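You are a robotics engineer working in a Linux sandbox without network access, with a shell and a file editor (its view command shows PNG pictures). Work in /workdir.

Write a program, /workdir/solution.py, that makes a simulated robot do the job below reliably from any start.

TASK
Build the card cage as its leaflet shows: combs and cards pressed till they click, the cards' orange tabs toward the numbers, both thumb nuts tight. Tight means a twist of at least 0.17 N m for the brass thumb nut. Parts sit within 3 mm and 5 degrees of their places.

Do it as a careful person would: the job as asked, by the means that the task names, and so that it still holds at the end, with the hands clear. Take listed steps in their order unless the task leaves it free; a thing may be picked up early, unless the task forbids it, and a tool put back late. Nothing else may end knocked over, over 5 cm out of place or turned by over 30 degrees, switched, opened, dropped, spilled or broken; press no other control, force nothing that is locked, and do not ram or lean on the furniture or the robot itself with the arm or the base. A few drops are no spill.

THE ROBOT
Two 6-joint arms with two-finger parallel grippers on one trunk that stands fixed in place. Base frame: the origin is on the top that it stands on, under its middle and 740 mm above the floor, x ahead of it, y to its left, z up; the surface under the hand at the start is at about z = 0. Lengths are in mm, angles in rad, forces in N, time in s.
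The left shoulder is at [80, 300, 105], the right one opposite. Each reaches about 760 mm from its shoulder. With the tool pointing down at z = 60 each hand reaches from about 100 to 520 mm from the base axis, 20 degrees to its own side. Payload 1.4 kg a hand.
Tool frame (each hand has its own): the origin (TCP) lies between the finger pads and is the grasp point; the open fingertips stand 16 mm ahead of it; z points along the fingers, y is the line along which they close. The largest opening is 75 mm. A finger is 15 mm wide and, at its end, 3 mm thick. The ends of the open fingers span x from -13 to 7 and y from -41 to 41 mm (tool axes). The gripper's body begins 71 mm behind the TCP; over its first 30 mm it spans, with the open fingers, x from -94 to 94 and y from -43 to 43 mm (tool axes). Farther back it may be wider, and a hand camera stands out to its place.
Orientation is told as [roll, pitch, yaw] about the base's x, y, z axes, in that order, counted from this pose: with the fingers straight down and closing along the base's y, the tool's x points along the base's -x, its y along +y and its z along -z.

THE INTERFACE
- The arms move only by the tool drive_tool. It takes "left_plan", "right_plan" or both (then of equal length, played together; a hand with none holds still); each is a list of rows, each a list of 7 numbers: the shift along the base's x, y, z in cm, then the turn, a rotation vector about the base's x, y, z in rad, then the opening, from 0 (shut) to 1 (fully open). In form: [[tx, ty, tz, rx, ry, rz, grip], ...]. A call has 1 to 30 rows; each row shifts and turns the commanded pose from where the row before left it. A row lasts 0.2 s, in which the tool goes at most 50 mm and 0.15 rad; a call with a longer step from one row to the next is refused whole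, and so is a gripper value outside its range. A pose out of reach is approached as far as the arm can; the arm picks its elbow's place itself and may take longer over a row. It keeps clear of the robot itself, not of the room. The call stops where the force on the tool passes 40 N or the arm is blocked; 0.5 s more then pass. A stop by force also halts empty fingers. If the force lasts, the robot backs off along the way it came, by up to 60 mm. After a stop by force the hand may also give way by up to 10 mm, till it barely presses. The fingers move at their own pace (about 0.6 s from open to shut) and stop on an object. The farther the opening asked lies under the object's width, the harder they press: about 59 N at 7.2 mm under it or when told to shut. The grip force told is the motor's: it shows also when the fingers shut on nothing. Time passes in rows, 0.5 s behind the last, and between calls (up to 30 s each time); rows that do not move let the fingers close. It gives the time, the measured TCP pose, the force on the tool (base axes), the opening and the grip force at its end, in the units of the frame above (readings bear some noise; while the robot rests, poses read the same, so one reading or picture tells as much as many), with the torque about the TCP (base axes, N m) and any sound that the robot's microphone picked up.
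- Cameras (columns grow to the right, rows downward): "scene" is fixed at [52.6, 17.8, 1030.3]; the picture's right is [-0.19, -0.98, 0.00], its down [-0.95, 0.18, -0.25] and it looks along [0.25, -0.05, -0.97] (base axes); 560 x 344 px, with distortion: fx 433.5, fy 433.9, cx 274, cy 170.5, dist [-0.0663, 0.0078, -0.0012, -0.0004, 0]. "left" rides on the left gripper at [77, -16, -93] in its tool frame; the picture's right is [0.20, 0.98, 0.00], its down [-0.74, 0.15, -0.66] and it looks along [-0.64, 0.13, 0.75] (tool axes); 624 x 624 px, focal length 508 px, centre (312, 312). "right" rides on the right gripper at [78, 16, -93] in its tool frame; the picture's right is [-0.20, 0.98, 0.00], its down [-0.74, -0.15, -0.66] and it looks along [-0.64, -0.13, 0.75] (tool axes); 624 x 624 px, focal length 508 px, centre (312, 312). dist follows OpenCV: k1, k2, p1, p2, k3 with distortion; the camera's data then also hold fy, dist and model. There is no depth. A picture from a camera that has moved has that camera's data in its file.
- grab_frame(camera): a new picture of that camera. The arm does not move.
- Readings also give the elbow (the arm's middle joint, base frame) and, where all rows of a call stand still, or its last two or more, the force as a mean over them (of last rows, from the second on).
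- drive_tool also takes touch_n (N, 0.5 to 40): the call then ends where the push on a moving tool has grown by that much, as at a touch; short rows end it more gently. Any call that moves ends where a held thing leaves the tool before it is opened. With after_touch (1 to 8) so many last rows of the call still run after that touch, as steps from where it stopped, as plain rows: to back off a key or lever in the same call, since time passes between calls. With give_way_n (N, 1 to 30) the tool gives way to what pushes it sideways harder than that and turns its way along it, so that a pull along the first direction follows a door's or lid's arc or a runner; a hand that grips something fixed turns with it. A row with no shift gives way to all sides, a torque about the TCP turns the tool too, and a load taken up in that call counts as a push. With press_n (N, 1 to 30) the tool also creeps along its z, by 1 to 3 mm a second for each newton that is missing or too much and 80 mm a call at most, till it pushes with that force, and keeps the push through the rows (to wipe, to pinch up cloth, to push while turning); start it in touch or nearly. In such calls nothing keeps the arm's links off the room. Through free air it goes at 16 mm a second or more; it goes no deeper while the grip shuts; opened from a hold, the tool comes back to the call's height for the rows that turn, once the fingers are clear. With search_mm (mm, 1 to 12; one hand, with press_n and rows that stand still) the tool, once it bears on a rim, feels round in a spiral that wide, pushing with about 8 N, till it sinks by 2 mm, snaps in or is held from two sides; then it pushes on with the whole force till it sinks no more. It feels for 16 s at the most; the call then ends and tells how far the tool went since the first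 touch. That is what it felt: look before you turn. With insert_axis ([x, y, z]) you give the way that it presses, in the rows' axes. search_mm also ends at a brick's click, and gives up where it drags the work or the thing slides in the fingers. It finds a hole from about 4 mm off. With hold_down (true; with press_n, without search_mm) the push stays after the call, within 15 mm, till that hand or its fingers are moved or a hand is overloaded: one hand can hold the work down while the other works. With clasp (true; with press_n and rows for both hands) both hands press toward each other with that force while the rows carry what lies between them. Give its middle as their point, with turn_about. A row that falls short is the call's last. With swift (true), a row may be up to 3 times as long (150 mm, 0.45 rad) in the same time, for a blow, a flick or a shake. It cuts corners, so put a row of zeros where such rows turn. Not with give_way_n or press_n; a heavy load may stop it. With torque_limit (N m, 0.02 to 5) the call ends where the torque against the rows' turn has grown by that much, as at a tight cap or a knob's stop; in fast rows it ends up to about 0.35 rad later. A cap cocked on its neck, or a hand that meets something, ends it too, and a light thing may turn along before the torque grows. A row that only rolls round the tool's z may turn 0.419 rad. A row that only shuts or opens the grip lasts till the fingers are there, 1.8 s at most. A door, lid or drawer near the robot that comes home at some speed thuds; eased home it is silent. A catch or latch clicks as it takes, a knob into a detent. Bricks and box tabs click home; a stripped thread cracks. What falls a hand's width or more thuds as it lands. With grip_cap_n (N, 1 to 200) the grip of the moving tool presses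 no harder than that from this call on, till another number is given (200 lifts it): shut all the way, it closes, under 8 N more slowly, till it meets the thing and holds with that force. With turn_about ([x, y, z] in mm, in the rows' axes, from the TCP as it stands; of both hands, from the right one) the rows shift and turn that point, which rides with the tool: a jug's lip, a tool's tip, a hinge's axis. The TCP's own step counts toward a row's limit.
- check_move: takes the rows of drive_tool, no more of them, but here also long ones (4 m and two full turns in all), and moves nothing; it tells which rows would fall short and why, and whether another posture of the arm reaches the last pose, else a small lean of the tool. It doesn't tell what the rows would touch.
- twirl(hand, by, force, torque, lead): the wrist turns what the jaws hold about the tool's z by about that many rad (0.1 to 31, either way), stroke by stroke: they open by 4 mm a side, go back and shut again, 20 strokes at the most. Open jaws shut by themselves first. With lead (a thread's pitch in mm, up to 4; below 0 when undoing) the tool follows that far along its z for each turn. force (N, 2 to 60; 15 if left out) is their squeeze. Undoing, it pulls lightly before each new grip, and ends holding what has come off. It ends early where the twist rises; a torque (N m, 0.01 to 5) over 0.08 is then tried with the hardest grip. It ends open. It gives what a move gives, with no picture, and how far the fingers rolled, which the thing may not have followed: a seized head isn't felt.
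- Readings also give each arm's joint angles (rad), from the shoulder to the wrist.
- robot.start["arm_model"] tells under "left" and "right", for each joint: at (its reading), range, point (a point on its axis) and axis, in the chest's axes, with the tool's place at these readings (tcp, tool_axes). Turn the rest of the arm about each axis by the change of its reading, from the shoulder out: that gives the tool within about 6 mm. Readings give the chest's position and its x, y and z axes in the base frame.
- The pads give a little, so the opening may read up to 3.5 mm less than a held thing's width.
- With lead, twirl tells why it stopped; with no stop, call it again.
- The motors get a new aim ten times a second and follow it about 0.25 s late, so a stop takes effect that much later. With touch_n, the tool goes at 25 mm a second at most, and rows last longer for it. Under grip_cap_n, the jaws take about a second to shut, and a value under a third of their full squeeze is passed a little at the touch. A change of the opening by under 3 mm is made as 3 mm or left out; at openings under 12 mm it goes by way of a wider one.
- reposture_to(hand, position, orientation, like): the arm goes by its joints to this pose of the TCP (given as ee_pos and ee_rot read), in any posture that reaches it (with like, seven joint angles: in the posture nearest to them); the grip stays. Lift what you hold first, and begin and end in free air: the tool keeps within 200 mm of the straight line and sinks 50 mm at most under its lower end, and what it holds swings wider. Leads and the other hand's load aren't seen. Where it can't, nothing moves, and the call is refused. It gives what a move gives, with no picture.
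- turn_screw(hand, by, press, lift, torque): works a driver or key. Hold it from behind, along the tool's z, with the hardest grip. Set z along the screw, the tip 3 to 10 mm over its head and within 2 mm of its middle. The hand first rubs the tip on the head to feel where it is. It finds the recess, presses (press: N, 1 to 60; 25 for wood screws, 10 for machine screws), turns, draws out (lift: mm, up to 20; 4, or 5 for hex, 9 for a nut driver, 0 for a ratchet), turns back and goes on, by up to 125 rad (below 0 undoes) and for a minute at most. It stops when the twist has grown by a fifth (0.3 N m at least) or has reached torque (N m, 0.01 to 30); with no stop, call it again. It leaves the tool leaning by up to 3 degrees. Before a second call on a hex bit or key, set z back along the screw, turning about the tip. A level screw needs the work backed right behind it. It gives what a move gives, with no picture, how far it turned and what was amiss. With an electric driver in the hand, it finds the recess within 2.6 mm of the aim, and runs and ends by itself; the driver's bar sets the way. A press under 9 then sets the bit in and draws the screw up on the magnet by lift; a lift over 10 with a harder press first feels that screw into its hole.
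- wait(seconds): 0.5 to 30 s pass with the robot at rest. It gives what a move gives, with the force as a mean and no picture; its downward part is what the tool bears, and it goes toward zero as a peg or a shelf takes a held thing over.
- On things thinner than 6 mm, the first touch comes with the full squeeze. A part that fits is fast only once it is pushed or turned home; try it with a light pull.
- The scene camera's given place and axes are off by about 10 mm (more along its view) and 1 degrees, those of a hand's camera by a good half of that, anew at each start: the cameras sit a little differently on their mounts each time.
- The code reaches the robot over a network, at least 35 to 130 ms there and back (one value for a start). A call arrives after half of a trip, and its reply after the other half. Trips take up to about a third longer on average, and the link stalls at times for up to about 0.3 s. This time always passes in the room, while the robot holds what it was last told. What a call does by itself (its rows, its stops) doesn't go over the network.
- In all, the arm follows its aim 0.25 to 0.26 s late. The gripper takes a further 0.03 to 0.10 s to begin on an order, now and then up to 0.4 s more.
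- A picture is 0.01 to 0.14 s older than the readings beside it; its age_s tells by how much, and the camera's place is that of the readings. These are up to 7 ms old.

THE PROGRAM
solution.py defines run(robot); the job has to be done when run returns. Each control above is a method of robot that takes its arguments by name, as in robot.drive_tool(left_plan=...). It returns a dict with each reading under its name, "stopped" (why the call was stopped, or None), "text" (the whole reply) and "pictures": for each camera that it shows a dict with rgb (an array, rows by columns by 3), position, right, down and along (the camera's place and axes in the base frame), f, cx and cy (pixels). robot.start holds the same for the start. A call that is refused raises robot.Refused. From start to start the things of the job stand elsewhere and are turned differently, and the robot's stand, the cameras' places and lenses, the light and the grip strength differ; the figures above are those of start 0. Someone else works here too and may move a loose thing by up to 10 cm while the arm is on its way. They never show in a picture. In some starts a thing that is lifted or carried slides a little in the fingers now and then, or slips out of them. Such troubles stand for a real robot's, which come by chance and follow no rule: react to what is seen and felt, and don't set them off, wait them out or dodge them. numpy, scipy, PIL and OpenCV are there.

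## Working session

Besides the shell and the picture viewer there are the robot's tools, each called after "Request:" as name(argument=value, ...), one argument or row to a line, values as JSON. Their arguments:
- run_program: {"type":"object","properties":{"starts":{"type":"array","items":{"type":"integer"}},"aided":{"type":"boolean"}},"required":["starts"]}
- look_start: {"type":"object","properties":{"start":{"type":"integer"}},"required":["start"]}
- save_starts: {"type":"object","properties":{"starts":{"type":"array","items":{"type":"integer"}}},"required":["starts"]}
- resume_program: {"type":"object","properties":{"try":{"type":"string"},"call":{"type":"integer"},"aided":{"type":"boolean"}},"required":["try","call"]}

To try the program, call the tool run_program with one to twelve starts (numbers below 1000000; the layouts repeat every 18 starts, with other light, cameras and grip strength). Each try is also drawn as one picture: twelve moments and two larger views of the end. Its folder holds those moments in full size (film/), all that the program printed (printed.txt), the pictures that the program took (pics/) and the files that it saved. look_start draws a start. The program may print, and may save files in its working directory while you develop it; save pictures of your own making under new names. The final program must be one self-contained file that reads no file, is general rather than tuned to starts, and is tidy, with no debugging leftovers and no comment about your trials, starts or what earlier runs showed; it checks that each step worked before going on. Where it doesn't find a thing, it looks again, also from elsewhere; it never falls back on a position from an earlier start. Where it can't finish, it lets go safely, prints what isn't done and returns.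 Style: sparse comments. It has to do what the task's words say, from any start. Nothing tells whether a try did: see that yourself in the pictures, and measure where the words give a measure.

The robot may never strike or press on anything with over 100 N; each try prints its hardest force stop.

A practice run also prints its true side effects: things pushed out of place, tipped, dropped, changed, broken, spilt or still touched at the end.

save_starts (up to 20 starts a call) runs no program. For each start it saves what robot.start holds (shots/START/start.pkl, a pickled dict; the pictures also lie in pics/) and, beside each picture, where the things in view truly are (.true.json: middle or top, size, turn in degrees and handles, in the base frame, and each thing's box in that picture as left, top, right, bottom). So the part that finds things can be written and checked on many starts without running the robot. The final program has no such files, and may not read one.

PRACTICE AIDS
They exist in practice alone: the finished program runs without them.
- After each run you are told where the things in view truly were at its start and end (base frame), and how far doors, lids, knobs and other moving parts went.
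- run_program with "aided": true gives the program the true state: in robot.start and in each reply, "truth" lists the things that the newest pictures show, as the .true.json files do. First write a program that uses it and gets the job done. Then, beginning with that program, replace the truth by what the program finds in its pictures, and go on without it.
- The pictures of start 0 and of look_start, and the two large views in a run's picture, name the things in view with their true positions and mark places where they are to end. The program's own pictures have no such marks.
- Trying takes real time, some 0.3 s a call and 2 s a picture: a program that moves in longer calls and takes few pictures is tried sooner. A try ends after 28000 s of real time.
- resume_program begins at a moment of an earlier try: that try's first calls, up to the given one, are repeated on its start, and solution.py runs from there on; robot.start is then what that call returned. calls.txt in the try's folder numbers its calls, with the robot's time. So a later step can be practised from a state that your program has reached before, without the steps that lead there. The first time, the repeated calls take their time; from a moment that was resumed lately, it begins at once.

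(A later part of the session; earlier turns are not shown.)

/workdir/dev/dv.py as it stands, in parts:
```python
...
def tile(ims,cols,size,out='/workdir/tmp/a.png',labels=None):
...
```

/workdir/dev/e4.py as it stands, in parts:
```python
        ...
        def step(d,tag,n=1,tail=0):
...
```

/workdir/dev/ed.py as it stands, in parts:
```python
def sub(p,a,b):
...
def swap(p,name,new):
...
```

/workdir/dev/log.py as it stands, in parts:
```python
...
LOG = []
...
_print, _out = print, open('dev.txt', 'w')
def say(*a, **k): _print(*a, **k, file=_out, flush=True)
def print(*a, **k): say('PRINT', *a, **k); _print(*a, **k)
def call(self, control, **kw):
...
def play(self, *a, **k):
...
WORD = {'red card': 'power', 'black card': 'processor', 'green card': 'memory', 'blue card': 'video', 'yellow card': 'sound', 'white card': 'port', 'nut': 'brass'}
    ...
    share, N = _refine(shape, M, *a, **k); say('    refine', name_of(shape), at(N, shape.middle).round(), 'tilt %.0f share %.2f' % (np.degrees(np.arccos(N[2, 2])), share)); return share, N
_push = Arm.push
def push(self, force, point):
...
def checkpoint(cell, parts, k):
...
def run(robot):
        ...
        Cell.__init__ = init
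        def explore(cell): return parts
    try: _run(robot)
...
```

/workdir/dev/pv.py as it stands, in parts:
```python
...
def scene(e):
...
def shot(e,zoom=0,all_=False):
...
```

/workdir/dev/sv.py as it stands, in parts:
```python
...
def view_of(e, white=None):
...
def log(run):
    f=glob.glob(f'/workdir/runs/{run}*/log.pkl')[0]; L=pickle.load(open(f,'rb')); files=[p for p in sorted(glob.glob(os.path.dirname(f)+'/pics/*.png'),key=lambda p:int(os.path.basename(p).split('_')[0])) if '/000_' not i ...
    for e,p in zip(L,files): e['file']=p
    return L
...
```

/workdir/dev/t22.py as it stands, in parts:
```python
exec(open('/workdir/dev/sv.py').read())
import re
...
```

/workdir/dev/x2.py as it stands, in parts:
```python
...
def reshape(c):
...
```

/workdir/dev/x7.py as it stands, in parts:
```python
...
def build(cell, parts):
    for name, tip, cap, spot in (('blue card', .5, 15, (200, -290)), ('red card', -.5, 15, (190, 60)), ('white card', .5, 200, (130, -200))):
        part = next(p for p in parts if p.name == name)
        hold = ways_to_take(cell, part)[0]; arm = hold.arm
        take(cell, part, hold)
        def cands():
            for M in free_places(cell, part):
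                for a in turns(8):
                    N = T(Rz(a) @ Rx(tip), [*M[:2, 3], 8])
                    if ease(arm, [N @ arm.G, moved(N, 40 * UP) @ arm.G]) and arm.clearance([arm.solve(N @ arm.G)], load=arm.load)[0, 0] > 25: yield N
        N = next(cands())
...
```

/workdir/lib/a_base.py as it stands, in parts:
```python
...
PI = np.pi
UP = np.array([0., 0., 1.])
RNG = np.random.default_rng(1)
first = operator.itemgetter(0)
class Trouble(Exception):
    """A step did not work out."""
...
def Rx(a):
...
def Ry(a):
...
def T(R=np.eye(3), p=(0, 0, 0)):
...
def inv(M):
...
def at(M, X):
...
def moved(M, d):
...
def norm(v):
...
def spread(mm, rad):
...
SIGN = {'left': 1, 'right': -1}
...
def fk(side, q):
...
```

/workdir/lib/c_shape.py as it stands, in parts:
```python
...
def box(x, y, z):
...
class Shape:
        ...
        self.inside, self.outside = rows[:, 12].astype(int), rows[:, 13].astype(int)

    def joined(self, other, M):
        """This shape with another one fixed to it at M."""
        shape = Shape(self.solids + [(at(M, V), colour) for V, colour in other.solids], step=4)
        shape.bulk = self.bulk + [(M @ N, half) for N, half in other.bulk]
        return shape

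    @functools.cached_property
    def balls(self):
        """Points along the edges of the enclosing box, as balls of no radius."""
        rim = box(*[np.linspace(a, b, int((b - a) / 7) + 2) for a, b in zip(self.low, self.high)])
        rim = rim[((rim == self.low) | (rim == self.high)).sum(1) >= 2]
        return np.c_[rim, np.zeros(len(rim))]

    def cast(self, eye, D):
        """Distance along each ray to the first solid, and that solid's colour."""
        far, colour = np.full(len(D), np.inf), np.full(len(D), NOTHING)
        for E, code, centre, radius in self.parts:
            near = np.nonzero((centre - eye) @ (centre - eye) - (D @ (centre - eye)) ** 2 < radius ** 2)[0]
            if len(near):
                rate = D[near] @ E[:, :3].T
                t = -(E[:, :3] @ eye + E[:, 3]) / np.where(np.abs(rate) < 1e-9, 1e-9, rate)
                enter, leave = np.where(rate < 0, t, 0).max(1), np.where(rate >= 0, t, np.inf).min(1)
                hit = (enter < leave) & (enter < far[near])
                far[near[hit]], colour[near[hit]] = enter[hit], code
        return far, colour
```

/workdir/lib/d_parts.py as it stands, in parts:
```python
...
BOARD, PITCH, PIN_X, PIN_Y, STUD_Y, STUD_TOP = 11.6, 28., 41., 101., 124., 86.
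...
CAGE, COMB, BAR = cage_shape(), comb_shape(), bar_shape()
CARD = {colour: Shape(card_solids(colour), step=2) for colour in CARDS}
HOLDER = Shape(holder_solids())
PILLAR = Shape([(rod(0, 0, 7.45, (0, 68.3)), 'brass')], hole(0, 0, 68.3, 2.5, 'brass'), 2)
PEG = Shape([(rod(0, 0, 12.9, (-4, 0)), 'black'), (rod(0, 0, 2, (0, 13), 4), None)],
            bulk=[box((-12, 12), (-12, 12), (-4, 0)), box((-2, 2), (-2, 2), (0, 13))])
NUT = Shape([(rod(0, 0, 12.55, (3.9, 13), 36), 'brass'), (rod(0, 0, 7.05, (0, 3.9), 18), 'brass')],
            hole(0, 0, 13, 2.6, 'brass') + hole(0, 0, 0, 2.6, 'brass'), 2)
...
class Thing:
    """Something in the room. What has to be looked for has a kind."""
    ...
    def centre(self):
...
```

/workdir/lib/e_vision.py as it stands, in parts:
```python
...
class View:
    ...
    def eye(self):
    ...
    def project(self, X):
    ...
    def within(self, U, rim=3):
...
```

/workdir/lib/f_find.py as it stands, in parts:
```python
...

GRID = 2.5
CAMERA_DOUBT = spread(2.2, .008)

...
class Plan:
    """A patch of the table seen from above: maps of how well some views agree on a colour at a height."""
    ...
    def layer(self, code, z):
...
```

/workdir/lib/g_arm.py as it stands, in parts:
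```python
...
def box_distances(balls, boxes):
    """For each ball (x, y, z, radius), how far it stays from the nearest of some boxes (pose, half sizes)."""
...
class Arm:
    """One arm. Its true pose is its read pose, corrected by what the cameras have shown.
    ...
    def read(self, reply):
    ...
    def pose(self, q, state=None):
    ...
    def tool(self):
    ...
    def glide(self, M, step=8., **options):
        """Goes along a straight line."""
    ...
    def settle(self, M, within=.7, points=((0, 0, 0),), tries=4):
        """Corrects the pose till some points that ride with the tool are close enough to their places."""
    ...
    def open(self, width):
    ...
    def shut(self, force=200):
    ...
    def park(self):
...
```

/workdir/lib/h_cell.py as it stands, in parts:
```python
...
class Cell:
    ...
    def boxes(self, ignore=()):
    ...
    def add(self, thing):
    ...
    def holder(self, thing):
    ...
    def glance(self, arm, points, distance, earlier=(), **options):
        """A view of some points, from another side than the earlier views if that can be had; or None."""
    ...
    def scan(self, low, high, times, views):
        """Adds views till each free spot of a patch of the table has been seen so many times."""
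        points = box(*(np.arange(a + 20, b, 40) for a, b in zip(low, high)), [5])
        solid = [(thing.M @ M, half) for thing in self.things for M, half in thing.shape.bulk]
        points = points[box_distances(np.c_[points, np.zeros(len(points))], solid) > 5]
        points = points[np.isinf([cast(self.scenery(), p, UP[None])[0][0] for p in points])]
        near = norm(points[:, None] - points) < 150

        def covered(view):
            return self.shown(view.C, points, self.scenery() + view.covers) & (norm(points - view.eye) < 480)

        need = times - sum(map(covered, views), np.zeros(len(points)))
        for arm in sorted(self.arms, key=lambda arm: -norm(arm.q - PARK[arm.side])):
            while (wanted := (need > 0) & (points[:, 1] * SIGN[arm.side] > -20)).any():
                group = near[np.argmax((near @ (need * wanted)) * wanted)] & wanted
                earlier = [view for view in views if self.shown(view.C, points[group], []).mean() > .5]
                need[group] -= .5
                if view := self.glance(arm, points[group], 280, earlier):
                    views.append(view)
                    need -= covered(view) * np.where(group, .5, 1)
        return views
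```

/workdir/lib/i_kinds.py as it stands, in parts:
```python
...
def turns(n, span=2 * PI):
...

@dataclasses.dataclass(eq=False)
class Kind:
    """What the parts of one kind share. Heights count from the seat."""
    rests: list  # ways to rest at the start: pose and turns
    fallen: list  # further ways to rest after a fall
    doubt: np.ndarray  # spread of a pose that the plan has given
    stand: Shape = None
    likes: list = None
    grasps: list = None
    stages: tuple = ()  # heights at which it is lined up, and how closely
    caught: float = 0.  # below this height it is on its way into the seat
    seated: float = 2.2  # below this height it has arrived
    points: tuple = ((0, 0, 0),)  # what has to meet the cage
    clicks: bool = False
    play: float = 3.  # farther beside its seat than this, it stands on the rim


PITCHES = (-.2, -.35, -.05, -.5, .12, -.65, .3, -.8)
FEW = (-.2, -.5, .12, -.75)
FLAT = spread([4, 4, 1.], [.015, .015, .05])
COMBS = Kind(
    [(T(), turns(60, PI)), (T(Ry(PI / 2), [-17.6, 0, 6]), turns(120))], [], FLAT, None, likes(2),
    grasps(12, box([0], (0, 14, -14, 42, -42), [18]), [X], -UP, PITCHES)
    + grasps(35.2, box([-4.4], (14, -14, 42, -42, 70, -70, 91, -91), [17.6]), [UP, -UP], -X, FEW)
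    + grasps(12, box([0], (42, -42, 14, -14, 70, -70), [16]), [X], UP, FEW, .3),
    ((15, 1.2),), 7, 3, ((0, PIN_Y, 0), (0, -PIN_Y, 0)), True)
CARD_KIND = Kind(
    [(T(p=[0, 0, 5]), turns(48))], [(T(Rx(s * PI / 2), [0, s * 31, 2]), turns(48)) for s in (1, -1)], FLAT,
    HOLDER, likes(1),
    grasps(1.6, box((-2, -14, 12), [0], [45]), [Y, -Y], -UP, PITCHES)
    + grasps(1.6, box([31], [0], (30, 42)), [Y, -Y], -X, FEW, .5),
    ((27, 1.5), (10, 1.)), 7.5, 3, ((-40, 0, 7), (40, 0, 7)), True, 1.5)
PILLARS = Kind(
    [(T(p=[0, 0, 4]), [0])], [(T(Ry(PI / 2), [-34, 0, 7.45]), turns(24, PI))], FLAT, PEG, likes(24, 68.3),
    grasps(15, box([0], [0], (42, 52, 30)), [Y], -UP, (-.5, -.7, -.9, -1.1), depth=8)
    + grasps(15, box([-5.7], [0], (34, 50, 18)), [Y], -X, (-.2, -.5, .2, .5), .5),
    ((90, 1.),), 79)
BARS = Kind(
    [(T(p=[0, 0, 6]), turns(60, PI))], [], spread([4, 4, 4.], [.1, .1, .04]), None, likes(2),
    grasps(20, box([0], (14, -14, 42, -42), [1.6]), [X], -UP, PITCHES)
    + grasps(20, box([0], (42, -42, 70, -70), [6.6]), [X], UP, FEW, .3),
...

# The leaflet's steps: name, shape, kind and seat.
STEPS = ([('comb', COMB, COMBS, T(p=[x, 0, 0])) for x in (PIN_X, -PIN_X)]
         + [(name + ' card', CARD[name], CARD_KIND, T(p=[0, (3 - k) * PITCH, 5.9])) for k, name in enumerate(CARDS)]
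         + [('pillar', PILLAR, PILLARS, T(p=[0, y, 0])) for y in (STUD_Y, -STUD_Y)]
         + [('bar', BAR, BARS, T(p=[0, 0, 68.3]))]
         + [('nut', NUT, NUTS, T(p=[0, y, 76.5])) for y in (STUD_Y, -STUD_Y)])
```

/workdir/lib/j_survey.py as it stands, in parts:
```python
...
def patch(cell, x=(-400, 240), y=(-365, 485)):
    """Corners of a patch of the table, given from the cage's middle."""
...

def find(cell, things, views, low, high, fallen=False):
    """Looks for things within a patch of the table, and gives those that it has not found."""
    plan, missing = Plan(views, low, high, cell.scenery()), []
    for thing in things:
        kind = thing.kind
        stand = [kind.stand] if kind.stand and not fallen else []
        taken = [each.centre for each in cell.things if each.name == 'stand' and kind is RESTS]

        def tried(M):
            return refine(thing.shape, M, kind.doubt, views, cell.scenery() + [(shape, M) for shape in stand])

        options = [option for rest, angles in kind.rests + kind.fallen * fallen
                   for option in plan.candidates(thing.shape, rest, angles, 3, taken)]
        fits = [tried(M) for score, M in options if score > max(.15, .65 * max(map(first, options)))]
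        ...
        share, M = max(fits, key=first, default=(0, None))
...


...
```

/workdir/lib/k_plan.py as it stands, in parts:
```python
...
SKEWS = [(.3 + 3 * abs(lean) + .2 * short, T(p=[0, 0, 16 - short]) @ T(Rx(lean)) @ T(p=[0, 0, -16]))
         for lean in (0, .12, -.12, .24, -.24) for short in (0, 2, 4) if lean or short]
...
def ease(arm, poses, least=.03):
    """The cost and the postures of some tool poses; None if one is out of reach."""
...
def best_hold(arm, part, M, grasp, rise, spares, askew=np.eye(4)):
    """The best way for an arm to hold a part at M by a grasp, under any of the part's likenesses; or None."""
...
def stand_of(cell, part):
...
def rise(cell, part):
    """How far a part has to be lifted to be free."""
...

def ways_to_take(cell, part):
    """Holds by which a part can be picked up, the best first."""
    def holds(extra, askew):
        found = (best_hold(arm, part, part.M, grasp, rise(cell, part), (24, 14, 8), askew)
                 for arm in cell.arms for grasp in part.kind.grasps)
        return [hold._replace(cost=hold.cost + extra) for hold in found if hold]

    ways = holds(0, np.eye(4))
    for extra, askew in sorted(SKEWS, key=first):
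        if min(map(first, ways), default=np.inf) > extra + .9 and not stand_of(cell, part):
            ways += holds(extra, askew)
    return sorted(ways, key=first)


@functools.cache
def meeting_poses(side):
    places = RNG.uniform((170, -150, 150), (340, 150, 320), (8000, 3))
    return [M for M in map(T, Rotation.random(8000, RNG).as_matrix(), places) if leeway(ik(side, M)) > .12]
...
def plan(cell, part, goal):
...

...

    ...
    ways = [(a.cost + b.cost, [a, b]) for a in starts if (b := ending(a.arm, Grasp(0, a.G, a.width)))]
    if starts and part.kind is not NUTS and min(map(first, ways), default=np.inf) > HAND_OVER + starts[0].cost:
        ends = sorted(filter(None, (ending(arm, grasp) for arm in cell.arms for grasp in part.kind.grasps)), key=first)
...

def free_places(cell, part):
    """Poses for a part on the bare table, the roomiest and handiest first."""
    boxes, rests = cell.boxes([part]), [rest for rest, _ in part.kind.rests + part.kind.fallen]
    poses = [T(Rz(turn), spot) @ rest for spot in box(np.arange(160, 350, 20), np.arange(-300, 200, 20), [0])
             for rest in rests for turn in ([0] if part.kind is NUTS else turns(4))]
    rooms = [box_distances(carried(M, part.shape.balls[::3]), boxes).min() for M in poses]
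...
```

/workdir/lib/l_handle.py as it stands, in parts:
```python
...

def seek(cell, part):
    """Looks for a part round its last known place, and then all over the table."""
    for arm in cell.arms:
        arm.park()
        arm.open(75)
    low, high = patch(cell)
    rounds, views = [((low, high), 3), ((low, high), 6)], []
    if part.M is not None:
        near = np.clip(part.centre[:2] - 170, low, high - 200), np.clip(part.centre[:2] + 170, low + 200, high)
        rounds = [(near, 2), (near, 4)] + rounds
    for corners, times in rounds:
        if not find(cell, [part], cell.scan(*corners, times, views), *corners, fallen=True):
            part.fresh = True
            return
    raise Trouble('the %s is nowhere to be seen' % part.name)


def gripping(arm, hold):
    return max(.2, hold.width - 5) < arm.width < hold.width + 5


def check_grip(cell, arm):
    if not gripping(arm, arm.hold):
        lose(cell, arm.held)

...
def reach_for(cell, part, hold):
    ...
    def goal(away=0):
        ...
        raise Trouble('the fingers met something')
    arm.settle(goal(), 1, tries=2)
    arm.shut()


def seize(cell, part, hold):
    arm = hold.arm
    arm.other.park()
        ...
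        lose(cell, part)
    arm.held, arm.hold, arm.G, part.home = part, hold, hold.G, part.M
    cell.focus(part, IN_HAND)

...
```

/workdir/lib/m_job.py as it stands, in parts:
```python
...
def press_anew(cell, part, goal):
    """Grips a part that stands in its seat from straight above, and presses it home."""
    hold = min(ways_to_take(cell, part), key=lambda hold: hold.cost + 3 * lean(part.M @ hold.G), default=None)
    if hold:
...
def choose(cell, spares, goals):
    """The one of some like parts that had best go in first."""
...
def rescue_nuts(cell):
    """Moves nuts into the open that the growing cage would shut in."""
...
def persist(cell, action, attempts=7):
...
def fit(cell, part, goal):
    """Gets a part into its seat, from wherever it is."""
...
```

View /workdir/tmp/a.png

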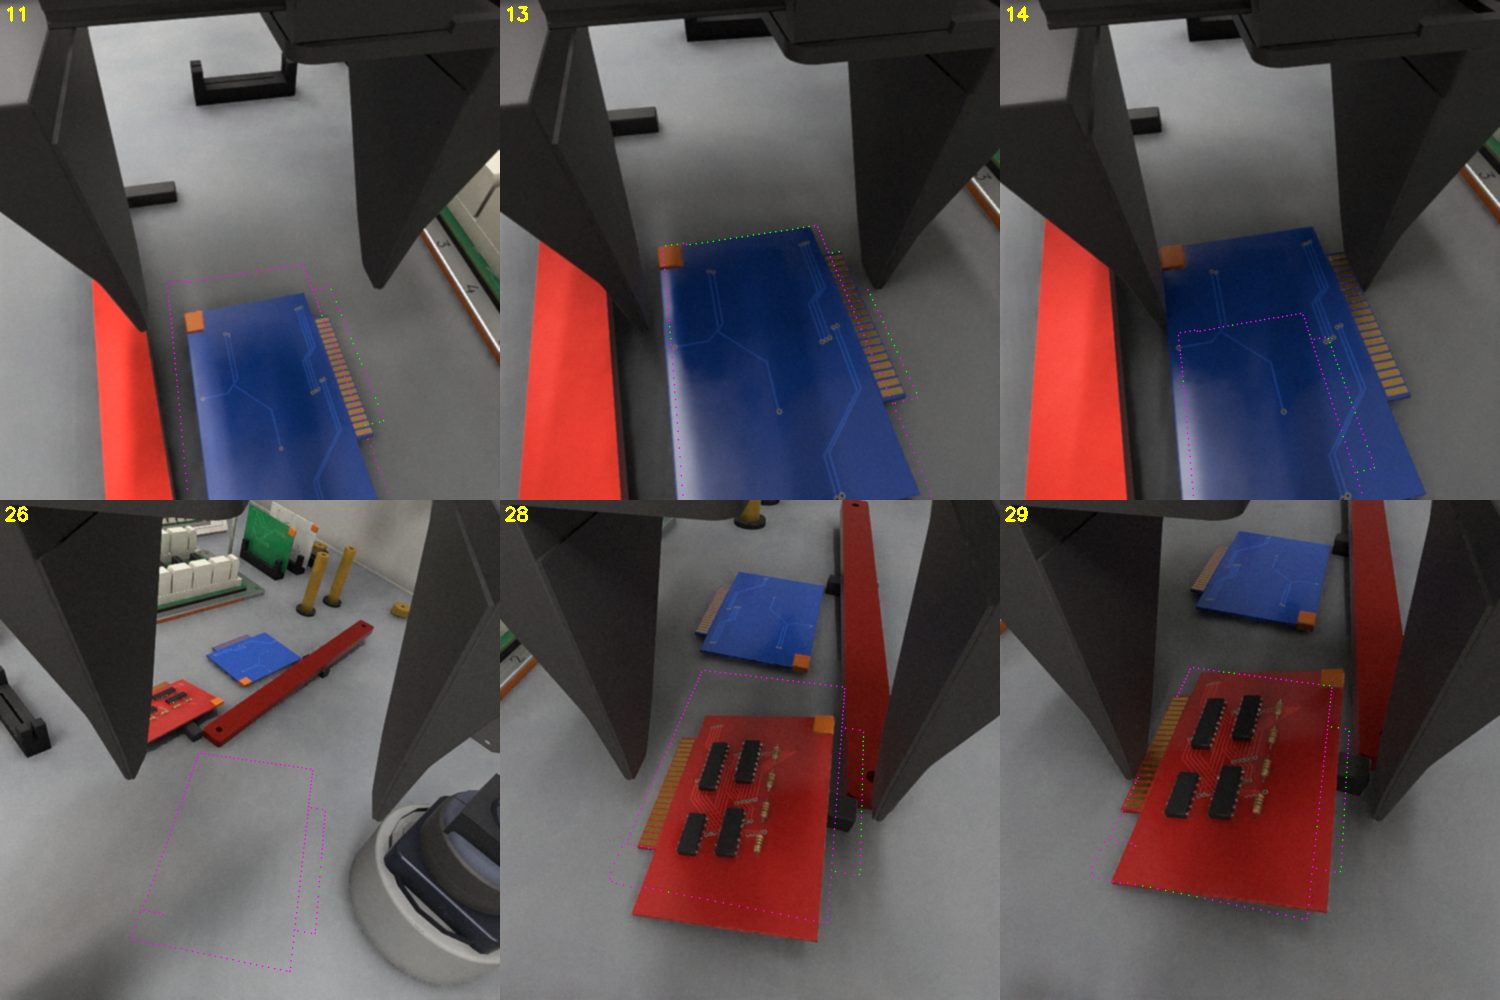

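```bash
cd /workdir && ls runs/035_start2/pics | head -5; python3 - <<'E'
s=open('/workdir/dev/sv.py').read()
s=s.replace("for e,p in zip(L,files): e['file']=p","files=[p for p in files if 'scene' not in p]\n    if not any('/000_' in p for p in glob.glob(os.path.dirname(f)+'/pics/*.png')) or len(files)==len(L)+1: files=files[-len(L):]\n    for e,p in zip(L,files): e['file']=p")
open('/workdir/dev/sv.py','w').write(s)
s=open('/workdir/dev/x7.py').read()
s=s.replace("(('blue card', .5, 15, (200, -290)), ('red card', -.5, 15, (190, 60)), ('white card', .5, 200, (130, -200)))","(('blue card', -.5, 15, (215, 130)), ('yellow card', -.5, 200, (290, 270)), ('black card', -.5, 30, (300, 40)))")
s=s.replace("for M in free_places(cell, part):","for M in [T(p=[*spot, 0])]:").replace("> 25: yield","> 12: yield")
open('/workdir/dev/x7.py','w').write(s)
E
LIMIT=1200 ./mk dev/log.py dev/x7.py
```

```text
207_right.json
207_right.png
211_left.json
211_left.png
214_left.json
```

Request:
resume_program(
  try="033_start2",
  call=176,
  aided=true,
)

```text
start 2: the program ran to its end; ended at 522 s after 176 calls; force stops 1, the hardest at 40 N; side effects: none; picture: runs/036_start2/film.png
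truly, at the start (base frame, mm): spacer pillar middle [303.0, -220.0, 38.0], turned -90.0 degrees; spacer pillar middle [303.0, -275.0, 38.0], turned -90.0 degrees; locking bar middle [208.0, -105.0, 12.0], turned -83.0 degrees; guide comb middle [319.0, -31.0, 18.0], turned -86.0 degrees; guide comb middle [275.0, -80.0, 18.0], turned -86.0 degrees; power card middle [418.0, -341.0, 37.0], turned -90.0 degrees; processor card middle [418.0, 129.0, 37.0], turned -90.0 degrees; memory card middle [418.0, 219.0, 37.0], turned -90.0 degrees; memory card middle [418.0, -251.0, 37.0], turned -90.0 degrees; video card middle [288.0, 139.0, 37.0], turned -90.0 degrees; sound card middle [418.0, 174.0, 37.0], turned -90.0 degrees; port card middle [418.0, -296.0, 37.0], turned -90.0 degrees; brass thumb nut middle [425.0, -387.0, 7.0], turned -102.0 degrees; brass thumb nut middle [237.0, -348.0, 7.0], turned -36.0 degrees; scrap tray middle [398.0, 365.0, 11.0], turned -90.0 degrees; steel thumb nut middle [374.0, 524.0, 76.0], turned -90.0 degrees
truly, at the end (base frame, mm): spacer pillar middle [303.0, -220.0, 38.0], turned -90.0 degrees; spacer pillar middle [303.0, -275.0, 38.0], turned -90.0 degrees; locking bar middle [208.0, -105.0, 12.0], turned -83.0 degrees; guide comb middle [377.0, -60.0, 30.0], turned -90.0 degrees; guide comb middle [459.0, -60.0, 30.0], turned -90.0 degrees; power card middle [418.0, -341.0, 37.0], turned -90.0 degrees; processor card middle [293.0, 65.0, 2.0], turned -72.0 degrees; memory card middle [418.0, 219.0, 37.0], turned -90.0 degrees; memory card middle [418.0, -251.0, 37.0], turned -90.0 degrees; video card middle [196.0, 136.0, 2.0], turned -24.0 degrees; sound card middle [266.0, 282.0, 2.0], turned -25.0 degrees; port card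 middle [418.0, -296.0, 37.0], turned -90.0 degrees; brass thumb nut middle [425.0, -387.0, 7.0], turned -102.0 degrees; brass thumb nut middle [237.0, -348.0, 7.0], turned -36.0 degrees; steel thumb nut middle [374.0, 524.0, 76.0], turned -90.0 degrees; cooling fan middle [374.0, 580.0, 62.0], turned -90.0 degrees
```

```bash
cd /workdir && W=230 dev/lg 036_start2 | grep -v "pic \|refine\|truth\|take\|lose" | sed "s/'size'.*'yaw'//" | head -70
```

```text
CHECKPOINT -1 call 176 time 281.8
real time 0 cpu 0
> seek [192] t=306 real=19 blue card [202. 141.  36.]
   TRUTH {'name': 'video card', 'centre': [194.0, 142.0, 2.0], : -24.0, 'tilt': 89, 'foot_top_z': [-1.0, 6.0]}
found [[  0.66  -0.02  -0.75 228.43]
 [  0.75   0.01   0.66 120.36]
 [ -0.01  -1.     0.02   2.49]
 [  0.     0.     0.     1.  ]]
r 0.6 G[ -6 -16  32] z[0.1 1.  0. ] sp11
   [222] right drive_tool ["touch 4 [-0.7 -1.6 -0.3]
tips [[168.89 155.     3.7 ]
 [224.66 106.4    1.68]
 [177.39 164.65   5.87]] [-0.7 -1.6 -0.3]
    push 7 F [-0.8  1.3  6.9] T [-0.19 -0.21  0.03] None
    push 7 F [ 0.3  4.  10. ] T [-0.26 -0.25  0.07] None
tips [[168.85 153.79   1.99]
 [224.82 105.41   0.51]] [ 0.3  4.  10. ]
   TRUTH {'name': 'video card', 'centre': [194.0, 142.0, 2.0], : -24.0, 'tilt': 89, 'foot_top_z': [-1.0, 6.0]}
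width 62.3
   TRUTH {'name': 'video card', 'centre': [197.0, 139.0, 2.0], : -29.0, 'tilt': 89, 'foot_top_z': [-1.0, 6.0]}
lifted width 62.3
   TRUTH {'name': 'video card', 'centre': [197.0, 139.0, 53.0], : 4.0, 'tilt': 89, 'foot_top_z': [49.0, 56.0]}
> seek [254] t=393 real=82 yellow card [276. 277.  36.]
   TRUTH {'name': 'sound card', 'centre': [264.0, 280.0, 2.0], : -25.0, 'tilt': 89, 'foot_top_z': [-1.0, 6.0]}
found [[  0.67  -0.02  -0.74 300.09]
 [  0.74  -0.     0.67 256.67]
 [ -0.02  -1.     0.01   1.76]
 [  0.     0.     0.     1.  ]]
l 0.6 G[ -4 -16  32] z[0. 1. 0.] sp11
   [278] left drive_tool ["touch 6 [0.2 0.8 2.8]
tips [[243.28 295.08   0.56]
 [298.13 245.47  -1.8 ]
 [252.03 304.72   1.33]] [0.2 0.8 2.8]
    push 7 F [-0.1  0.   5.3] T [-0.08 -0.18 -0.02] None
    push 7 F [-2.8 -0.3  4.6] T [-0.11 -0.2  -0.01] None
tips [[243.8  295.27   0.02]
 [298.56 245.54  -2.27]] [-2.8 -0.3  4.6]
   TRUTH {'name': 'sound card', 'centre': [264.0, 280.0, 2.0], : -25.0, 'tilt': 89, 'foot_top_z': [-1.0, 6.0]}
width 61.9
   TRUTH {'name': 'sound card', 'centre': [265.0, 279.0, 2.0], : -13.0, 'tilt': 89, 'foot_top_z': [-1.0, 6.0]}
lifted width 61.9
   TRUTH {'name': 'sound card', 'centre': [267.0, 282.0, 53.0], : -60.0, 'tilt': 89, 'foot_top_z': [49.0, 57.0]}
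   [302] left drive_tool ['stopped in row 3 (left hand): the force on the tool passed its limit at 40 N (the readings are from after the stop); the commanded pose is now the mea'] [-0.4  0.  12.7]
> seek [307] t=461 real=132 black card [301.  54.  36.]
   TRUTH {'name': 'processor card', 'centre': [290.0, 67.0, 2.0], : -72.0, 'tilt': 89, 'foot_top_z': [-1.0, 6.0]}
found [[  1.    -0.01  -0.03 299.87]
 [  0.03   0.01   1.    31.36]
 [ -0.01  -1.     0.01   1.73]
 [  0.     0.     0.     1.  ]]
l 0.6 G[ -4 -16  32] z[0. 1. 0.] sp11
   [340] left drive_tool ["touch 6 [-0.4  0.1  0.8]
tips [[285.66  98.77   0.75]
 [287.57  24.81  -0.49]
 [298.67  99.09   1.64]] [-0.4  0.1  0.8]
    push 7 F [0.9 0.  5.6] T [-0.22 -0.01  0.03] None
    push 7 F [-2.2  1.1  4.8] T [-0.18 -0.05 -0.02] None
tips [[286.23  98.66   0.03]
 [288.41  24.69  -0.91]] [-2.2  1.1  4.8]
   TRUTH {'name': 'processor card', 'centre': [290.0, 67.0, 2.0], : -72.0, 'tilt': 89, 'foot_top_z': [-1.0, 6.0]}
width 61.9
   TRUTH {'name': 'processor card', 'centre': [290.0, 66.0, 2.0], : -22.0, 'tilt': 90, 'foot_top_z': [-1.0, 6.0]}
lifted width 61.9
   TRUTH {'name': 'processor card', 'centre': [294.0, 64.0, 52.0], : -66.0, 'tilt': 89, 'foot_top_z': [49.0, 56.0]}
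real time 174 cpu 15
```

```bash
cd /workdir
python3 - <<'E'
exec(open('/workdir/dev/ed.py').read())
# ---- shape probes
sub('c_shape','''    def cast(self, eye, D):''','''    @functools.cached_property
    def probes(self):
        """Points within the shape and round it, the colour to look for at each, and what that colour counts there."""
        points, rows = RNG.uniform(self.low, self.high, (20000, 3)), []
        codes = list(dict.fromkeys(code for _, code, _, _ in self.parts if code > 0))
        for code, n, weight in zip(codes, (70, 6), (1, .3)):
            inside = np.any([(points @ E[:, :3].T + E[:, 3]).max(1) < 0 for E, own, _, _ in self.parts if own == code], 0)
            rows += [[*point, code, weight / n] for point in points[inside][:n]]
        rim = RNG.permutation(self.balls[:, :3])[:50]
        rim += 5. * (rim == self.high) - 5. * (rim == self.low)
        return np.array(rows + [[*point, codes[0], -.5 / len(rim)] for point in rim])

    def cast(self, eye, D):''')
sub('f_find','GRID = 2.5\n','GRID, LEVELS = 2.5, np.arange(2, 135, 4)\n')
s=open('/workdir/lib/f_find.py').read().rstrip('\n')+'''

    def poses(self, shape, most):
        """The best poses, with their scores, for a shape that may lie or lean in any way."""
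        codes, channel = np.unique(shape.probes[:, 3].astype(int), return_inverse=True)
        volume = np.array([np.pad(np.dstack([self.layer(code, z) for z in LEVELS]), 1) for code in codes])
        cells = np.array([GRID, GRID, LEVELS[1] - LEVELS[0]])
        origin, probes = np.r_[self.low, LEVELS[0]] - cells, np.float32(shape.probes[:, :3] - shape.middle)

        def score(R, p):
            index = np.rint((probes @ np.float32(R).transpose(0, 2, 1) + (p - origin)[:, None]) / cells).astype(int)
            x, y, z = np.clip(index, 0, np.array(volume.shape[1:]) - 1).transpose(2, 0, 1)
            return volume[channel, x, y, z] @ shape.probes[:, 4]

        def tilts(sizes):
            return Rotation.from_rotvec(RNG.normal(size=(len(sizes), 3)) * sizes[:, None]).as_matrix()

        n, odds = 24000, np.float64(volume[channel[0]]).ravel() ** 6 + 1e-12
        p = np.array(np.unravel_index(RNG.choice(len(odds), n, p=odds / odds.sum()), volume.shape[1:])).T * cells + origin
        R = Rotation.from_rotvec(RNG.uniform(-PI, PI, (n, 1)) * UP).as_matrix() @ tilts(RNG.random(n) ** 2 * .7)
        R = R @ Rotation.create_group('O').as_matrix()[RNG.integers(24, size=n)]
        best, flips = score(R, p), Rotation.create_group('D2').as_matrix()
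        for n, rounds, size in ((1500, 8, 8), (400, 30, 5), (150, 60, 2.5)):
            keep = np.argsort(-best)[:n]
            R, p, best = R[keep], p[keep], best[keep]
            for k in range(rounds):
                sizes = size * RNG.random(n)
                S = tilts(sizes / norm(probes).max() * RNG.uniform(0, 3, n)) @ R @ flips[RNG.integers(4, size=n) * (k % 3 == 0)]
                q = p + RNG.normal(size=(n, 3)) * sizes[:, None]
                better = (new := score(S, q)) > best
                R[better], p[better], best[better] = S[better], q[better], new[better]
        found = []
        for k in np.argsort(-best):
            M = T(R[k], p[k]) @ T(p=-shape.middle)
            if all(norm(at(M, probes + shape.middle)[:, None] - at(N, probes + shape.middle)).min(1).mean() > 7 for _, N in found):
                found.append((best[k], M))
        return found[:most]

'''
open('/workdir/lib/f_find.py','w').write(s)

# ---- scan also covers the tops of low things
sub('h_cell','''        """Adds views till each free spot of a patch of the table has been seen so many times."""
        points = box(*(np.arange(a + 20, b, 40) for a, b in zip(low, high)), [5])
        solid = [(thing.M @ M, half) for thing in self.things for M, half in thing.shape.bulk]
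        points = points[box_distances(np.c_[points, np.zeros(len(points))], solid) > 5]
        points = points[np.isinf([cast(self.scenery(), p, UP[None])[0][0] for p in points])]
''','''        """Adds views till each spot of a patch of the table, or of the low things on it, has been seen so many times."""
        columns = box(*(np.arange(a + 20, b, 40) for a, b in zip(low, high)), np.arange(5, 120, 15))
        solid = [(thing.M @ M, half) for thing in self.things for M, half in thing.shape.bulk]
        taken = (box_distances(np.c_[columns, np.zeros(len(columns))], solid) < 4).reshape(-1, 8)
        top = (taken * np.arange(1, 9)).max(1)
        points = columns.reshape(-1, 8, 3)[top < 8, top[top < 8]]
        points = points[np.isinf([cast(self.scenery(), p, UP[None])[0][0] for p in points])]
''')

# ---- kinds
s=open('/workdir/lib/i_kinds.py').read()
a=s.index("@dataclasses.dataclass"); b=s.index("# The leaflet's steps")
s=s[:a]+'''@dataclasses.dataclass(eq=False)
class Kind:
    """What the parts of one kind share. Heights count from the seat."""
    rests: list  # ways to rest at the start: pose and turns
    doubt: np.ndarray = dataclasses.field(default_factory=lambda: spread([4, 4, 1.], [.015, .015, .05]))
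    stand: Shape = None
    lies: list = ()  # steady poses on the bare table
    likes: list = None
    grasps: list = None
    makeshifts: list = ()  # grasps only for picking it up after a fall
    stages: tuple = ()  # heights at which it is lined up, and how closely
    caught: float = 0.  # below this height it is on its way into the seat
    seated: float = 2.2  # below this height it has arrived
    play: float = 3.  # farther beside its seat than this, it stands on the rim
    points: tuple = ((0, 0, 0),)  # what has to meet the cage
    clicks: bool = False


PITCHES = (-.2, -.35, -.05, -.5, .12, -.65, .3, -.8)
FEW = (-.2, -.5, .12, -.75)
COMB_ON_SIDE = T(Ry(PI / 2), [-17.6, 0, 6])
COMBS = Kind(
    [(T(), turns(60, PI)), (COMB_ON_SIDE, turns(120))], lies=[T(), COMB_ON_SIDE], likes=likes(2),
    grasps=grasps(12, box([0], (0, 14, -14, 42, -42), [18]), [X], -UP, PITCHES)
    + grasps(35.2, box([-4.4], (14, -14, 42, -42, 70, -70, 91, -91), [17.6]), [UP, -UP], -X, FEW)
    + grasps(12, box([0], (42, -42, 14, -14, 70, -70), [16]), [X], UP, FEW, .3),
    makeshifts=grasps(12, box([0], (70, -70, 91, -91), [22]), [X], -UP, FEW, .5),
    stages=((15, 1.2),), caught=7, seated=3, points=((0, PIN_Y, 0), (0, -PIN_Y, 0)), clicks=True)
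CARD_KIND = Kind(
    [(T(p=[0, 0, 5]), turns(48))], stand=HOLDER, lies=[T(Rx(PI / 2), [0, 31, 4]), T(Rx(-PI / 2), [0, -31, 2])],
    likes=likes(1),
    grasps=grasps(1.6, box((-2, -14, 12, 26), [0], [45]), [Y, -Y], -UP, PITCHES)
    + grasps(1.6, box([31], [0], (30, 42)), [Y, -Y], -X, FEW, .5),
    makeshifts=grasps(1.6, box([-31], [0], (38, 24)), [Y, -Y], X, FEW, .5)
    + grasps(1.6, box((-4, -20, 12), [0], [12]), [Y, -Y], UP, FEW, .5)
    + [grasp for s in (1, -1) for width, places in ((63, (-4, -20, 12)), (55.7, (33, -37)))
       for grasp in grasps(width, box(places, [-s], [63 - width / 2]), [UP, -UP], s * Y, (0, -.15, .15, -.35), .8)],
    stages=((27, 1.5), (10, 1.)), caught=7.5, seated=3, play=1.5, points=((-40, 0, 7), (40, 0, 7)), clicks=True)
PILLARS = Kind(
    [(T(p=[0, 0, 4]), [0])], stand=PEG, lies=[T()], likes=likes(24, 68.3),
    grasps=grasps(15, box([0], [0], (42, 52, 30)), [Y], -UP, (-.5, -.7, -.9, -1.1), depth=8)
    + grasps(15, box([-5.7], [0], (34, 50, 18)), [Y], -X, (-.2, -.5, .2, .5), .5),
    stages=((90, 1.),), caught=79)
BARS = Kind(
    [(T(p=[0, 0, 6]), turns(60, PI))], spread([4, 4, 4.], [.1, .1, .04]), lies=[T()], likes=likes(2),
    grasps=grasps(20, box([0], (14, -14, 42, -42), [1.6]), [X], -UP, PITCHES)
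    + grasps(20, box([0], (42, -42, 70, -70), [6.6]), [X], UP, FEW, .3),
    makeshifts=grasps(20, box([0], (70, -70, 100, -100), [1.6]), [X], -UP, FEW, .5)
    + grasps(8.2, box([-4], (14, -14, 42, -42, 70, -70), [4.1]), [UP, -UP], -X, FEW, .5),
    stages=((22, 1.2),), caught=12, seated=2.5, points=((0, STUD_Y, 0), (0, -STUD_Y, 0)))
NUTS = Kind(
    [(T(), [0])], lies=[T()], likes=likes(24), grasps=grasps(24.8, box([0], [0], [3]), [Y], -UP, (*PITCHES, .45, .6)),
    makeshifts=grasps(24.8, box([0], [0], [11]), [Y], UP, FEW) + grasps(24.8, box([-7], [0], [8.5]), [Y], -X, (0, -.5, .5)),
    stages=((13.5, 1.),), caught=7.5, seated=7.5)
TRAYS, RESTS = Kind([(T(), turns(9, PI / 2))]), Kind([(T(), turns(12, PI))])

'''+s[b:]
open('/workdir/lib/i_kinds.py','w').write(s)

# ---- survey
sub('j_survey','def find(cell, things, views, low, high, fallen=False):','def find(cell, things, views, low, high):')
sub('j_survey','if kind.stand and not fallen else','if kind.stand else')
sub('j_survey','kind.rests + kind.fallen * fallen','kind.rests')
sub('j_survey','def explore(cell):','''def hunt(cell, part, views, low, high):
    """How well the likeliest pose of a part fits some views, and that pose; the part may lie in any way."""
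    shape = part.shape

    def tried(score, M):
        share, M = refine(shape, M, spread(4, .08), views, cell.scenery())
        return share * min(1, score / .45), M, score

    def about_middle(R):
        return T(p=shape.middle) @ T(R) @ T(p=-shape.middle)

    options = Plan(views, low, high, cell.scenery()).poses(shape, 6)
    fits = [tried(*option) for option in options if option[0] > .6 * options[0][0]]
    _, M, score = max(fits, key=first, default=(0, None, 0))
    if score > 0:
        turned = [Rx(PI)] * (part.kind in (COMBS, NUTS)) + [Ry(PI / 2)] * (part.kind in (COMBS, BARS))
        fits += [tried(score, M @ about_middle(R)) for R in turned]
        fits += [tried(score, max(fits, key=first)[1] @ T(p=[0, y, 0])) for y in (14, -14) * (part.kind is COMBS)]
    quality, M, _ = max(fits, key=first, default=(0, T(), 0))
    return quality, M @ about_middle(Ry(PI)) if part.kind is BARS and M[2, 2] < 0 else M


def explore(cell):''')

# ---- planning
swap('k_plan','ways_to_take','''def ways_to_take(cell, part):
    """Holds by which a part can be picked up, the best first."""
    def holds(extra, askew):
        found = (best_hold(arm, part, part.M, grasp, rise(cell, part), spares(grasp), askew)
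                 for arm in cell.arms for grasp in [*part.kind.grasps, *part.kind.makeshifts * (not stand)])
        return [hold._replace(cost=hold.cost + extra) for hold in found if hold]

    def spares(grasp):
        return [spare for spare in (24, 14, 11, 8) if grasp.width + spare < 75]

    stand = stand_of(cell, part)
    ways = holds(0, np.eye(4))
    for extra, askew in sorted(SKEWS, key=first):
        if min(map(first, ways), default=np.inf) > extra + 1.6 and not stand:
            ways += holds(extra, askew)
    return sorted(ways, key=first)
''')
sub('k_plan',"    if starts and part.kind is not NUTS and min(","    if starts and min(")
sub('k_plan',"boxes, rests = cell.boxes([part]), [rest for rest, _ in part.kind.rests + part.kind.fallen]","boxes = cell.boxes([part])")
sub('k_plan',"for rest in rests for turn","for rest in part.kind.lies for turn")

# ---- handling
swap('l_handle','seek','''def seek(cell, part):
    """Looks for a part round its last known place, and then all over the table."""
    for arm in cell.arms:
        arm.park()
        arm.open(75)
    low, high = patch(cell)
    rounds, views, best = [((low, high), 3), ((low, high), 5)], [], (0, None)

    def around(M, reach):
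        middle = at(M, part.shape.middle)[:2]
        return np.clip(middle - reach, low, high - 200), np.clip(middle + reach, low + 200, high)

    if part.M is not None:
        rounds = [(around(part.M, 170), 2), (around(part.M, 170), 4)] + rounds
    for k, (corners, times) in enumerate(rounds):
        quality, M = hunt(cell, part, cell.scan(*corners, times, views), *corners)
        if quality > .25:
            inspect(cell, at(M, part.shape.balls[::4, :3]), views)
            best = max(best, hunt(cell, part, views, *around(M, norm(part.shape.high - part.shape.low) / 2 + 40)), key=first)
        if best[0] > .65 - .07 * k:
            part.M, part.fresh = best[1], True
            return cell.add(part)
    raise Trouble('the %s is nowhere to be seen' % part.name)
''')
sub('l_handle','def seek(cell, part):','''def inspect(cell, points, views):
    """Adds close views of some points, from several sides."""
    middle, close = points.mean(0), []
    for arm in sorted(cell.arms, key=lambda arm: -middle[1] * SIGN[arm.side]):
        while len(close) < 3 and (view := cell.glance(arm, points, 140 + norm(points - middle).max(), close)):
            close.append(view)
    views += close


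def seek(cell, part):''')
sub('l_handle','''    arm.settle(goal(), 1, tries=2)
    arm.shut()
''','''    arm.settle(goal(), 1, tries=2)
    if hold.width > EDGEWISE and arm.glide(goal(-7), 1.5, touch_n=6)['stopped']:
        for _ in range(2):
            arm.push(6, at(arm.tool, [3, 0, 16]))
    arm.shut(25 if hold.width > EDGEWISE else 200)
''')
sub('l_handle','''    arm.held, arm.hold, arm.G, part.home = part, hold, hold.G, part.M
''','''    deeper = at(inv(part.M @ hold.G), arm.tool[:3, 3])[2] * (hold.width > EDGEWISE)
    arm.held, arm.hold, arm.G, part.home = part, hold, hold.G @ T(p=deeper * UP), part.M
''')
sub('l_handle','CREEP =','EDGEWISE = 50  # a wider grip holds a card by its edges\nCREEP =')
E
cat > dev/drop.py <<'E'
# drops each part once on its way (practice only)
DROP = dict(rng=np.random.default_rng(int(time.time() * 1000) % 100000 + os.getpid()), armed=None, odds=1.)
_take, _move = take, Arm.move
def take(cell, part, hold):
    _take(cell, part, hold)
    if not getattr(part, 'dropped', 0) and DROP['rng'].random() < DROP['odds']: DROP['armed'] = part
    part.dropped = 1
def dropping_play(self, qs, rest=0, free=False, **options):
    part = DROP['armed']
    if not (free and part and self.held is part): return play(self, qs, rest, free, **options)
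    DROP['armed'] = None
    k = DROP['rng'].integers(1, len(qs) + 1)
    poses = [self.reading] + [fk(self.side, q) for q in qs[:k + 2]]
    rows = [[*(d[:3] / 10), *d[3:], 0. if i < k - 1 else min(1, (self.width + 14) / 75)] for i, d in enumerate(map(gap, poses[1:], poses))]
    for i in range(0, len(rows), 30): self.call('drive_tool', **{self.side + '_plan': np.array(rows[i:i + 30], float).tolist()})
    part.M = self.pose(qs[k - 1]) @ inv(self.G); M = part.M
    self.glide(moved(self.tool, 25 * UP)) if ease(self, [moved(self.tool, 25 * UP)]) else None
    self.shut(); part.M = M
    say('DROPPED', part.name, 'row', k, 'of', len(qs), part.centre.round())
    raise Trouble('dropped')
Arm.play = dropping_play
def tighten(cell, nut, goal): pass
_persist = persist
def build(cell, parts):
    for k, (name, shape, kind, seat) in list(enumerate(STEPS))[sum(part.done for part in parts):]:
        if kind in (COMBS, CARD_KIND):
            DROP['odds'], odds = 0, DROP['odds']
            with contextlib.suppress(Trouble): persist(cell, lambda: rescue_nuts(cell), 3)
            DROP['odds'] = odds
            for p in parts: p.dropped = 0
        goals = [cell.cage.M @ step[3] for step in STEPS[k:] if step[0] == name]
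        part = choose(cell, [part for part in parts if part.name == name and not part.done], goals)
        try: persist(cell, lambda: fit(cell, part, goals[0]), 5)
        except Trouble as e:
            say('FAILED', name, e); _print('FAILED', name, e); part.done = True
            if kind is COMBS or cell.holder(part): return
            continue
        part.M, part.done, cell.part = goals[0], True, None
        if kind is COMBS:
            cell.things.remove(part)
            cell.cage.shape = cell.cage.shape.joined(shape, seat)
        checkpoint(cell, parts, k)
E
python3 - <<'E'
s=open('/workdir/dev/log.py').read()
s=s.replace("_push = Arm.push","""_hunt = hunt
def hunt(cell, part, views, low, high):
    t = time.process_time(); q, M = _hunt(cell, part, views, low, high)
    tr = {tuple(x['centre']): x['tilt'] for e in LOG[-len(views):] for x in e['truth'] or [] if WORD.get(part.name, part.name) in x['name'] and not any(norm(o.centre - x['centre']) < 22 for o in cell.things if o.name == part.name)}
    say('  HUNT', part.name, 'views', views[0].index, views[-1].index, 'patch', *low.round(), *high.round(), '-> %.2f' % q, at(M, part.shape.middle).round(), 'tilt %.0f' % np.degrees(np.arccos(M[2, 2])), 'truth', tr, 'cpu %.0f' % (time.process_time() - t))
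    return q, M
_push = Arm.push""")
open('/workdir/dev/log.py','w').write(s)
E
cat > dev/h1.py <<'E'
"h1.py RUN name first last x y [reach]: offline hunt"
import sys
A=sys.argv[1:]; sys.argv=['x']
exec(open('/workdir/dev/pv.py').read())
class Fake:
    def __init__(s,S): s.S=S
    def scenery(s): return s.S
def episode(L,name,a,b):
    part=next(Thing(n,s,kind=k) for n,s,k,_ in STEPS if n==name)
    return Fake([(s,M) for s,M,w in scene(L[b])]),part,[view_of(e) for e in L[a:b+1]]
_r=refine
def refine(shape,M,*a):
    sh,N=_r(shape,M,*a); print('   ',at(M,shape.middle).round(),'->',at(N,shape.middle).round(),'tilt %.0f share %.2f'%(np.degrees(np.arccos(N[2,2])),sh)); return sh,N
_p=Plan.poses
def poses(s,*a):
    t=time.time(); r=_p(s,*a); print('poses %.1fs'%(time.time()-t),[round(x[0],2) for x in r]); return r
Plan.poses=poses
if A:
    L=log(A[0]); c,part,views=episode(L,A[1],int(A[2]),int(A[3])); m=np.array([float(A[4]),float(A[5])]); r=float(A[6]) if len(A)>6 else 170
    t=time.time(); q,M=hunt(c,part,views,m-r,m+r); print(q,M.round(2),time.time()-t)
    ims=[]
    for e in L[int(A[2]):int(A[3])+1]:
        v=view_of(e)
        if v.within(v.project(at(M,part.shape.middle))):
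            e=dict(e); e['things']=[(n,N,False) for n,N,w in e['things']]+[([k for k,s in list(CARD.items())+[('COMB',COMB),('BAR',BAR),('NUT',NUT),('PILLAR',PILLAR)] if s is part.shape][0],M,True)]; ims.append(shot(e,360))
    if ims: tile(ims[-8:],4,390)
E
./mk dev/log.py dev/drop.py && python3 dev/h1.py 033_start3 "yellow card" 170 174 339 170; python3 dev/h1.py 033_start11 "black card" 107 110 427 -205;  python3 dev/h1.py 033_start2 "yellow card" 145 150 420 -125; python3 dev/h1.py 033_start8 "comb" 70 76 376 -262; python3 dev/h1.py 035_start2 "red card" 18 25 247 39
```

```text
poses 2.1s [np.float64(0.83), np.float64(0.81), np.float64(0.78), np.float64(0.77), np.float64(0.69), np.float64(0.68)]
    [316. 133.  46.] -> [316. 135.  44.] tilt 65 share 0.26
    [318. 129.  39.] -> [321. 126.  38.] tilt 132 share 0.34
    [315. 118.  29.] -> [316. 116.  33.] tilt 122 share 0.56
    [323. 117.  31.] -> [321. 117.  29.] tilt 48 share 0.32
    [301. 128.  38.] -> [301. 128.  38.] tilt 44 share 0.25
    [306. 132.  43.] -> [313. 135.  47.] tilt 128 share 0.49
0.5561914737091485 [[  0.74  -0.02  -0.68 337.15]
 [ -0.49  -0.7   -0.52 131.32]
 [ -0.47   0.71  -0.52  50.24]
 [  0.     0.     0.     1.  ]] 4.336465835571289
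0 69; 27 83; 0 0; 12 156; poses 1.8s [np.float64(0.54), np.float64(0.54), np.float64(0.53), np.float64(0.52), np.float64(0.51), np.float64(0.51)]
    [ 436. -196.   67.] -> [ 436. -196.   67.] tilt 66 share 0.42
    [ 410. -273.   66.] -> [ 412. -284.   65.] tilt 81 share 0.47
    [ 445. -201.   66.] -> [ 437. -206.   55.] tilt 51 share 0.50
    [ 415. -273.   48.] -> [ 418. -269.   42.] tilt 100 share 0.42
    [ 451. -206.   60.] -> [ 451. -206.   60.] tilt 61 share 0.39
    [ 447. -196.   73.] -> [ 447. -196.   73.] tilt 80 share 0.27
0.5011363636363636 [[  -0.57   -0.31    0.76  413.09]
 [   0.64   -0.75    0.17 -212.09]
 [   0.51    0.59    0.62   35.57]
 [   0.      0.      0.      1.  ]] 3.6331241130828857
10 67; 1 72; poses 2.6s [np.float64(0.78), np.float64(0.72), np.float64(0.72), np.float64(0.71), np.float64(0.71), np.float64(0.69)]
    [ 431. -126.   58.] -> [ 428. -124.   53.] tilt 10 share 0.87
    [ 432. -124.   65.] -> [ 429. -126.   54.] tilt 10 share 0.78
    [ 435. -127.   59.] -> [ 429. -124.   53.] tilt 10 share 0.83
    [ 427. -135.   60.] -> [ 428. -125.   53.] tilt 10 share 0.85
    [ 401. -112.   82.] -> [ 398. -108.   82.] tilt 68 share 0.33
    [ 438. -121.   71.] -> [ 437. -122.   69.] tilt 35 share 0.38
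0.8692376731704777 [[   0.98    0.02    0.18  422.81]
 [  -0.02    1.      0.   -123.43]
 [  -0.18   -0.      0.98   22.07]
 [   0.      0.      0.      1.  ]] 6.354845285415649
29 48; 55 71; 25 26; 14 14; 45 52; 35 46; poses 3.3s [np.float64(0.34), np.float64(0.32), np.float64(0.32), np.float64(0.32), np.float64(0.31), np.float64(0.31)]
    [ 315. -366.  113.] -> [ 315. -366.  113.] tilt 65 share 0.18
    [ 319. -367.  113.] -> [ 319. -367.  113.] tilt 71 share 0.17
    [ 301. -360.  105.] -> [ 305. -357.  106.] tilt 20 share 0.25
    [ 314. -378.  100.] -> [ 315. -383.  107.] tilt 29 share 0.26
    [ 315. -371.  109.] -> [ 319. -368.  108.] tilt 121 share 0.20
    [ 309. -360.  113.] -> [ 309. -360.  113.] tilt 73 share 0.24
    [ 315. -383.  107.] -> [ 316. -384.  109.] tilt 151 share 0.22
    [ 315. -383.  107.] -> [ 315. -383.  107.] tilt 97 share 0.16
    [ 309. -372.  114.] -> [ 310. -373.  115.] tilt 29 share 0.23
    [ 322. -393.  100.] -> [ 322. -394.  102.] tilt 29 share 0.27
0.1898505245408229 [[   0.8    -0.46    0.38  315.74]
 [   0.58    0.76   -0.3  -388.54]
 [  -0.15    0.47    0.87   86.91]
 [   0.      0.      0.      1.  ]] 11.706525325775146
1 136; 109 189; 5 83; 4 87; poses 3.2s [np.float64(0.42), np.float64(0.41), np.float64(0.4), np.float64(0.39), np.float64(0.39), np.float64(0.39)]
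    [235.  41.  36.] -> [235.  41.  36.] tilt 118 share 0.26
    [226.  52.  30.] -> [226.  52.  30.] tilt 80 share 0.27
    [232.  56.  23.] -> [232.  56.  23.] tilt 129 share 0.32
    [219.  63.  22.] -> [219.  63.  22.] tilt 117 share 0.32
    [233.  57.  25.] -> [233.  57.  25.] tilt 88 share 0.27
    [224.  75.  15.] -> [224.  75.  15.] tilt 116 share 0.26
0.28202599824686286 [[ -0.82   0.41   0.39 219.53]
 [  0.56   0.49   0.67  35.12]
 [  0.08   0.77  -0.63  43.91]
 [  0.     0.     0.     1.  ]] 6.835350036621094
21 136; 14 89; 25 168; 3 85; 23 101; 
```

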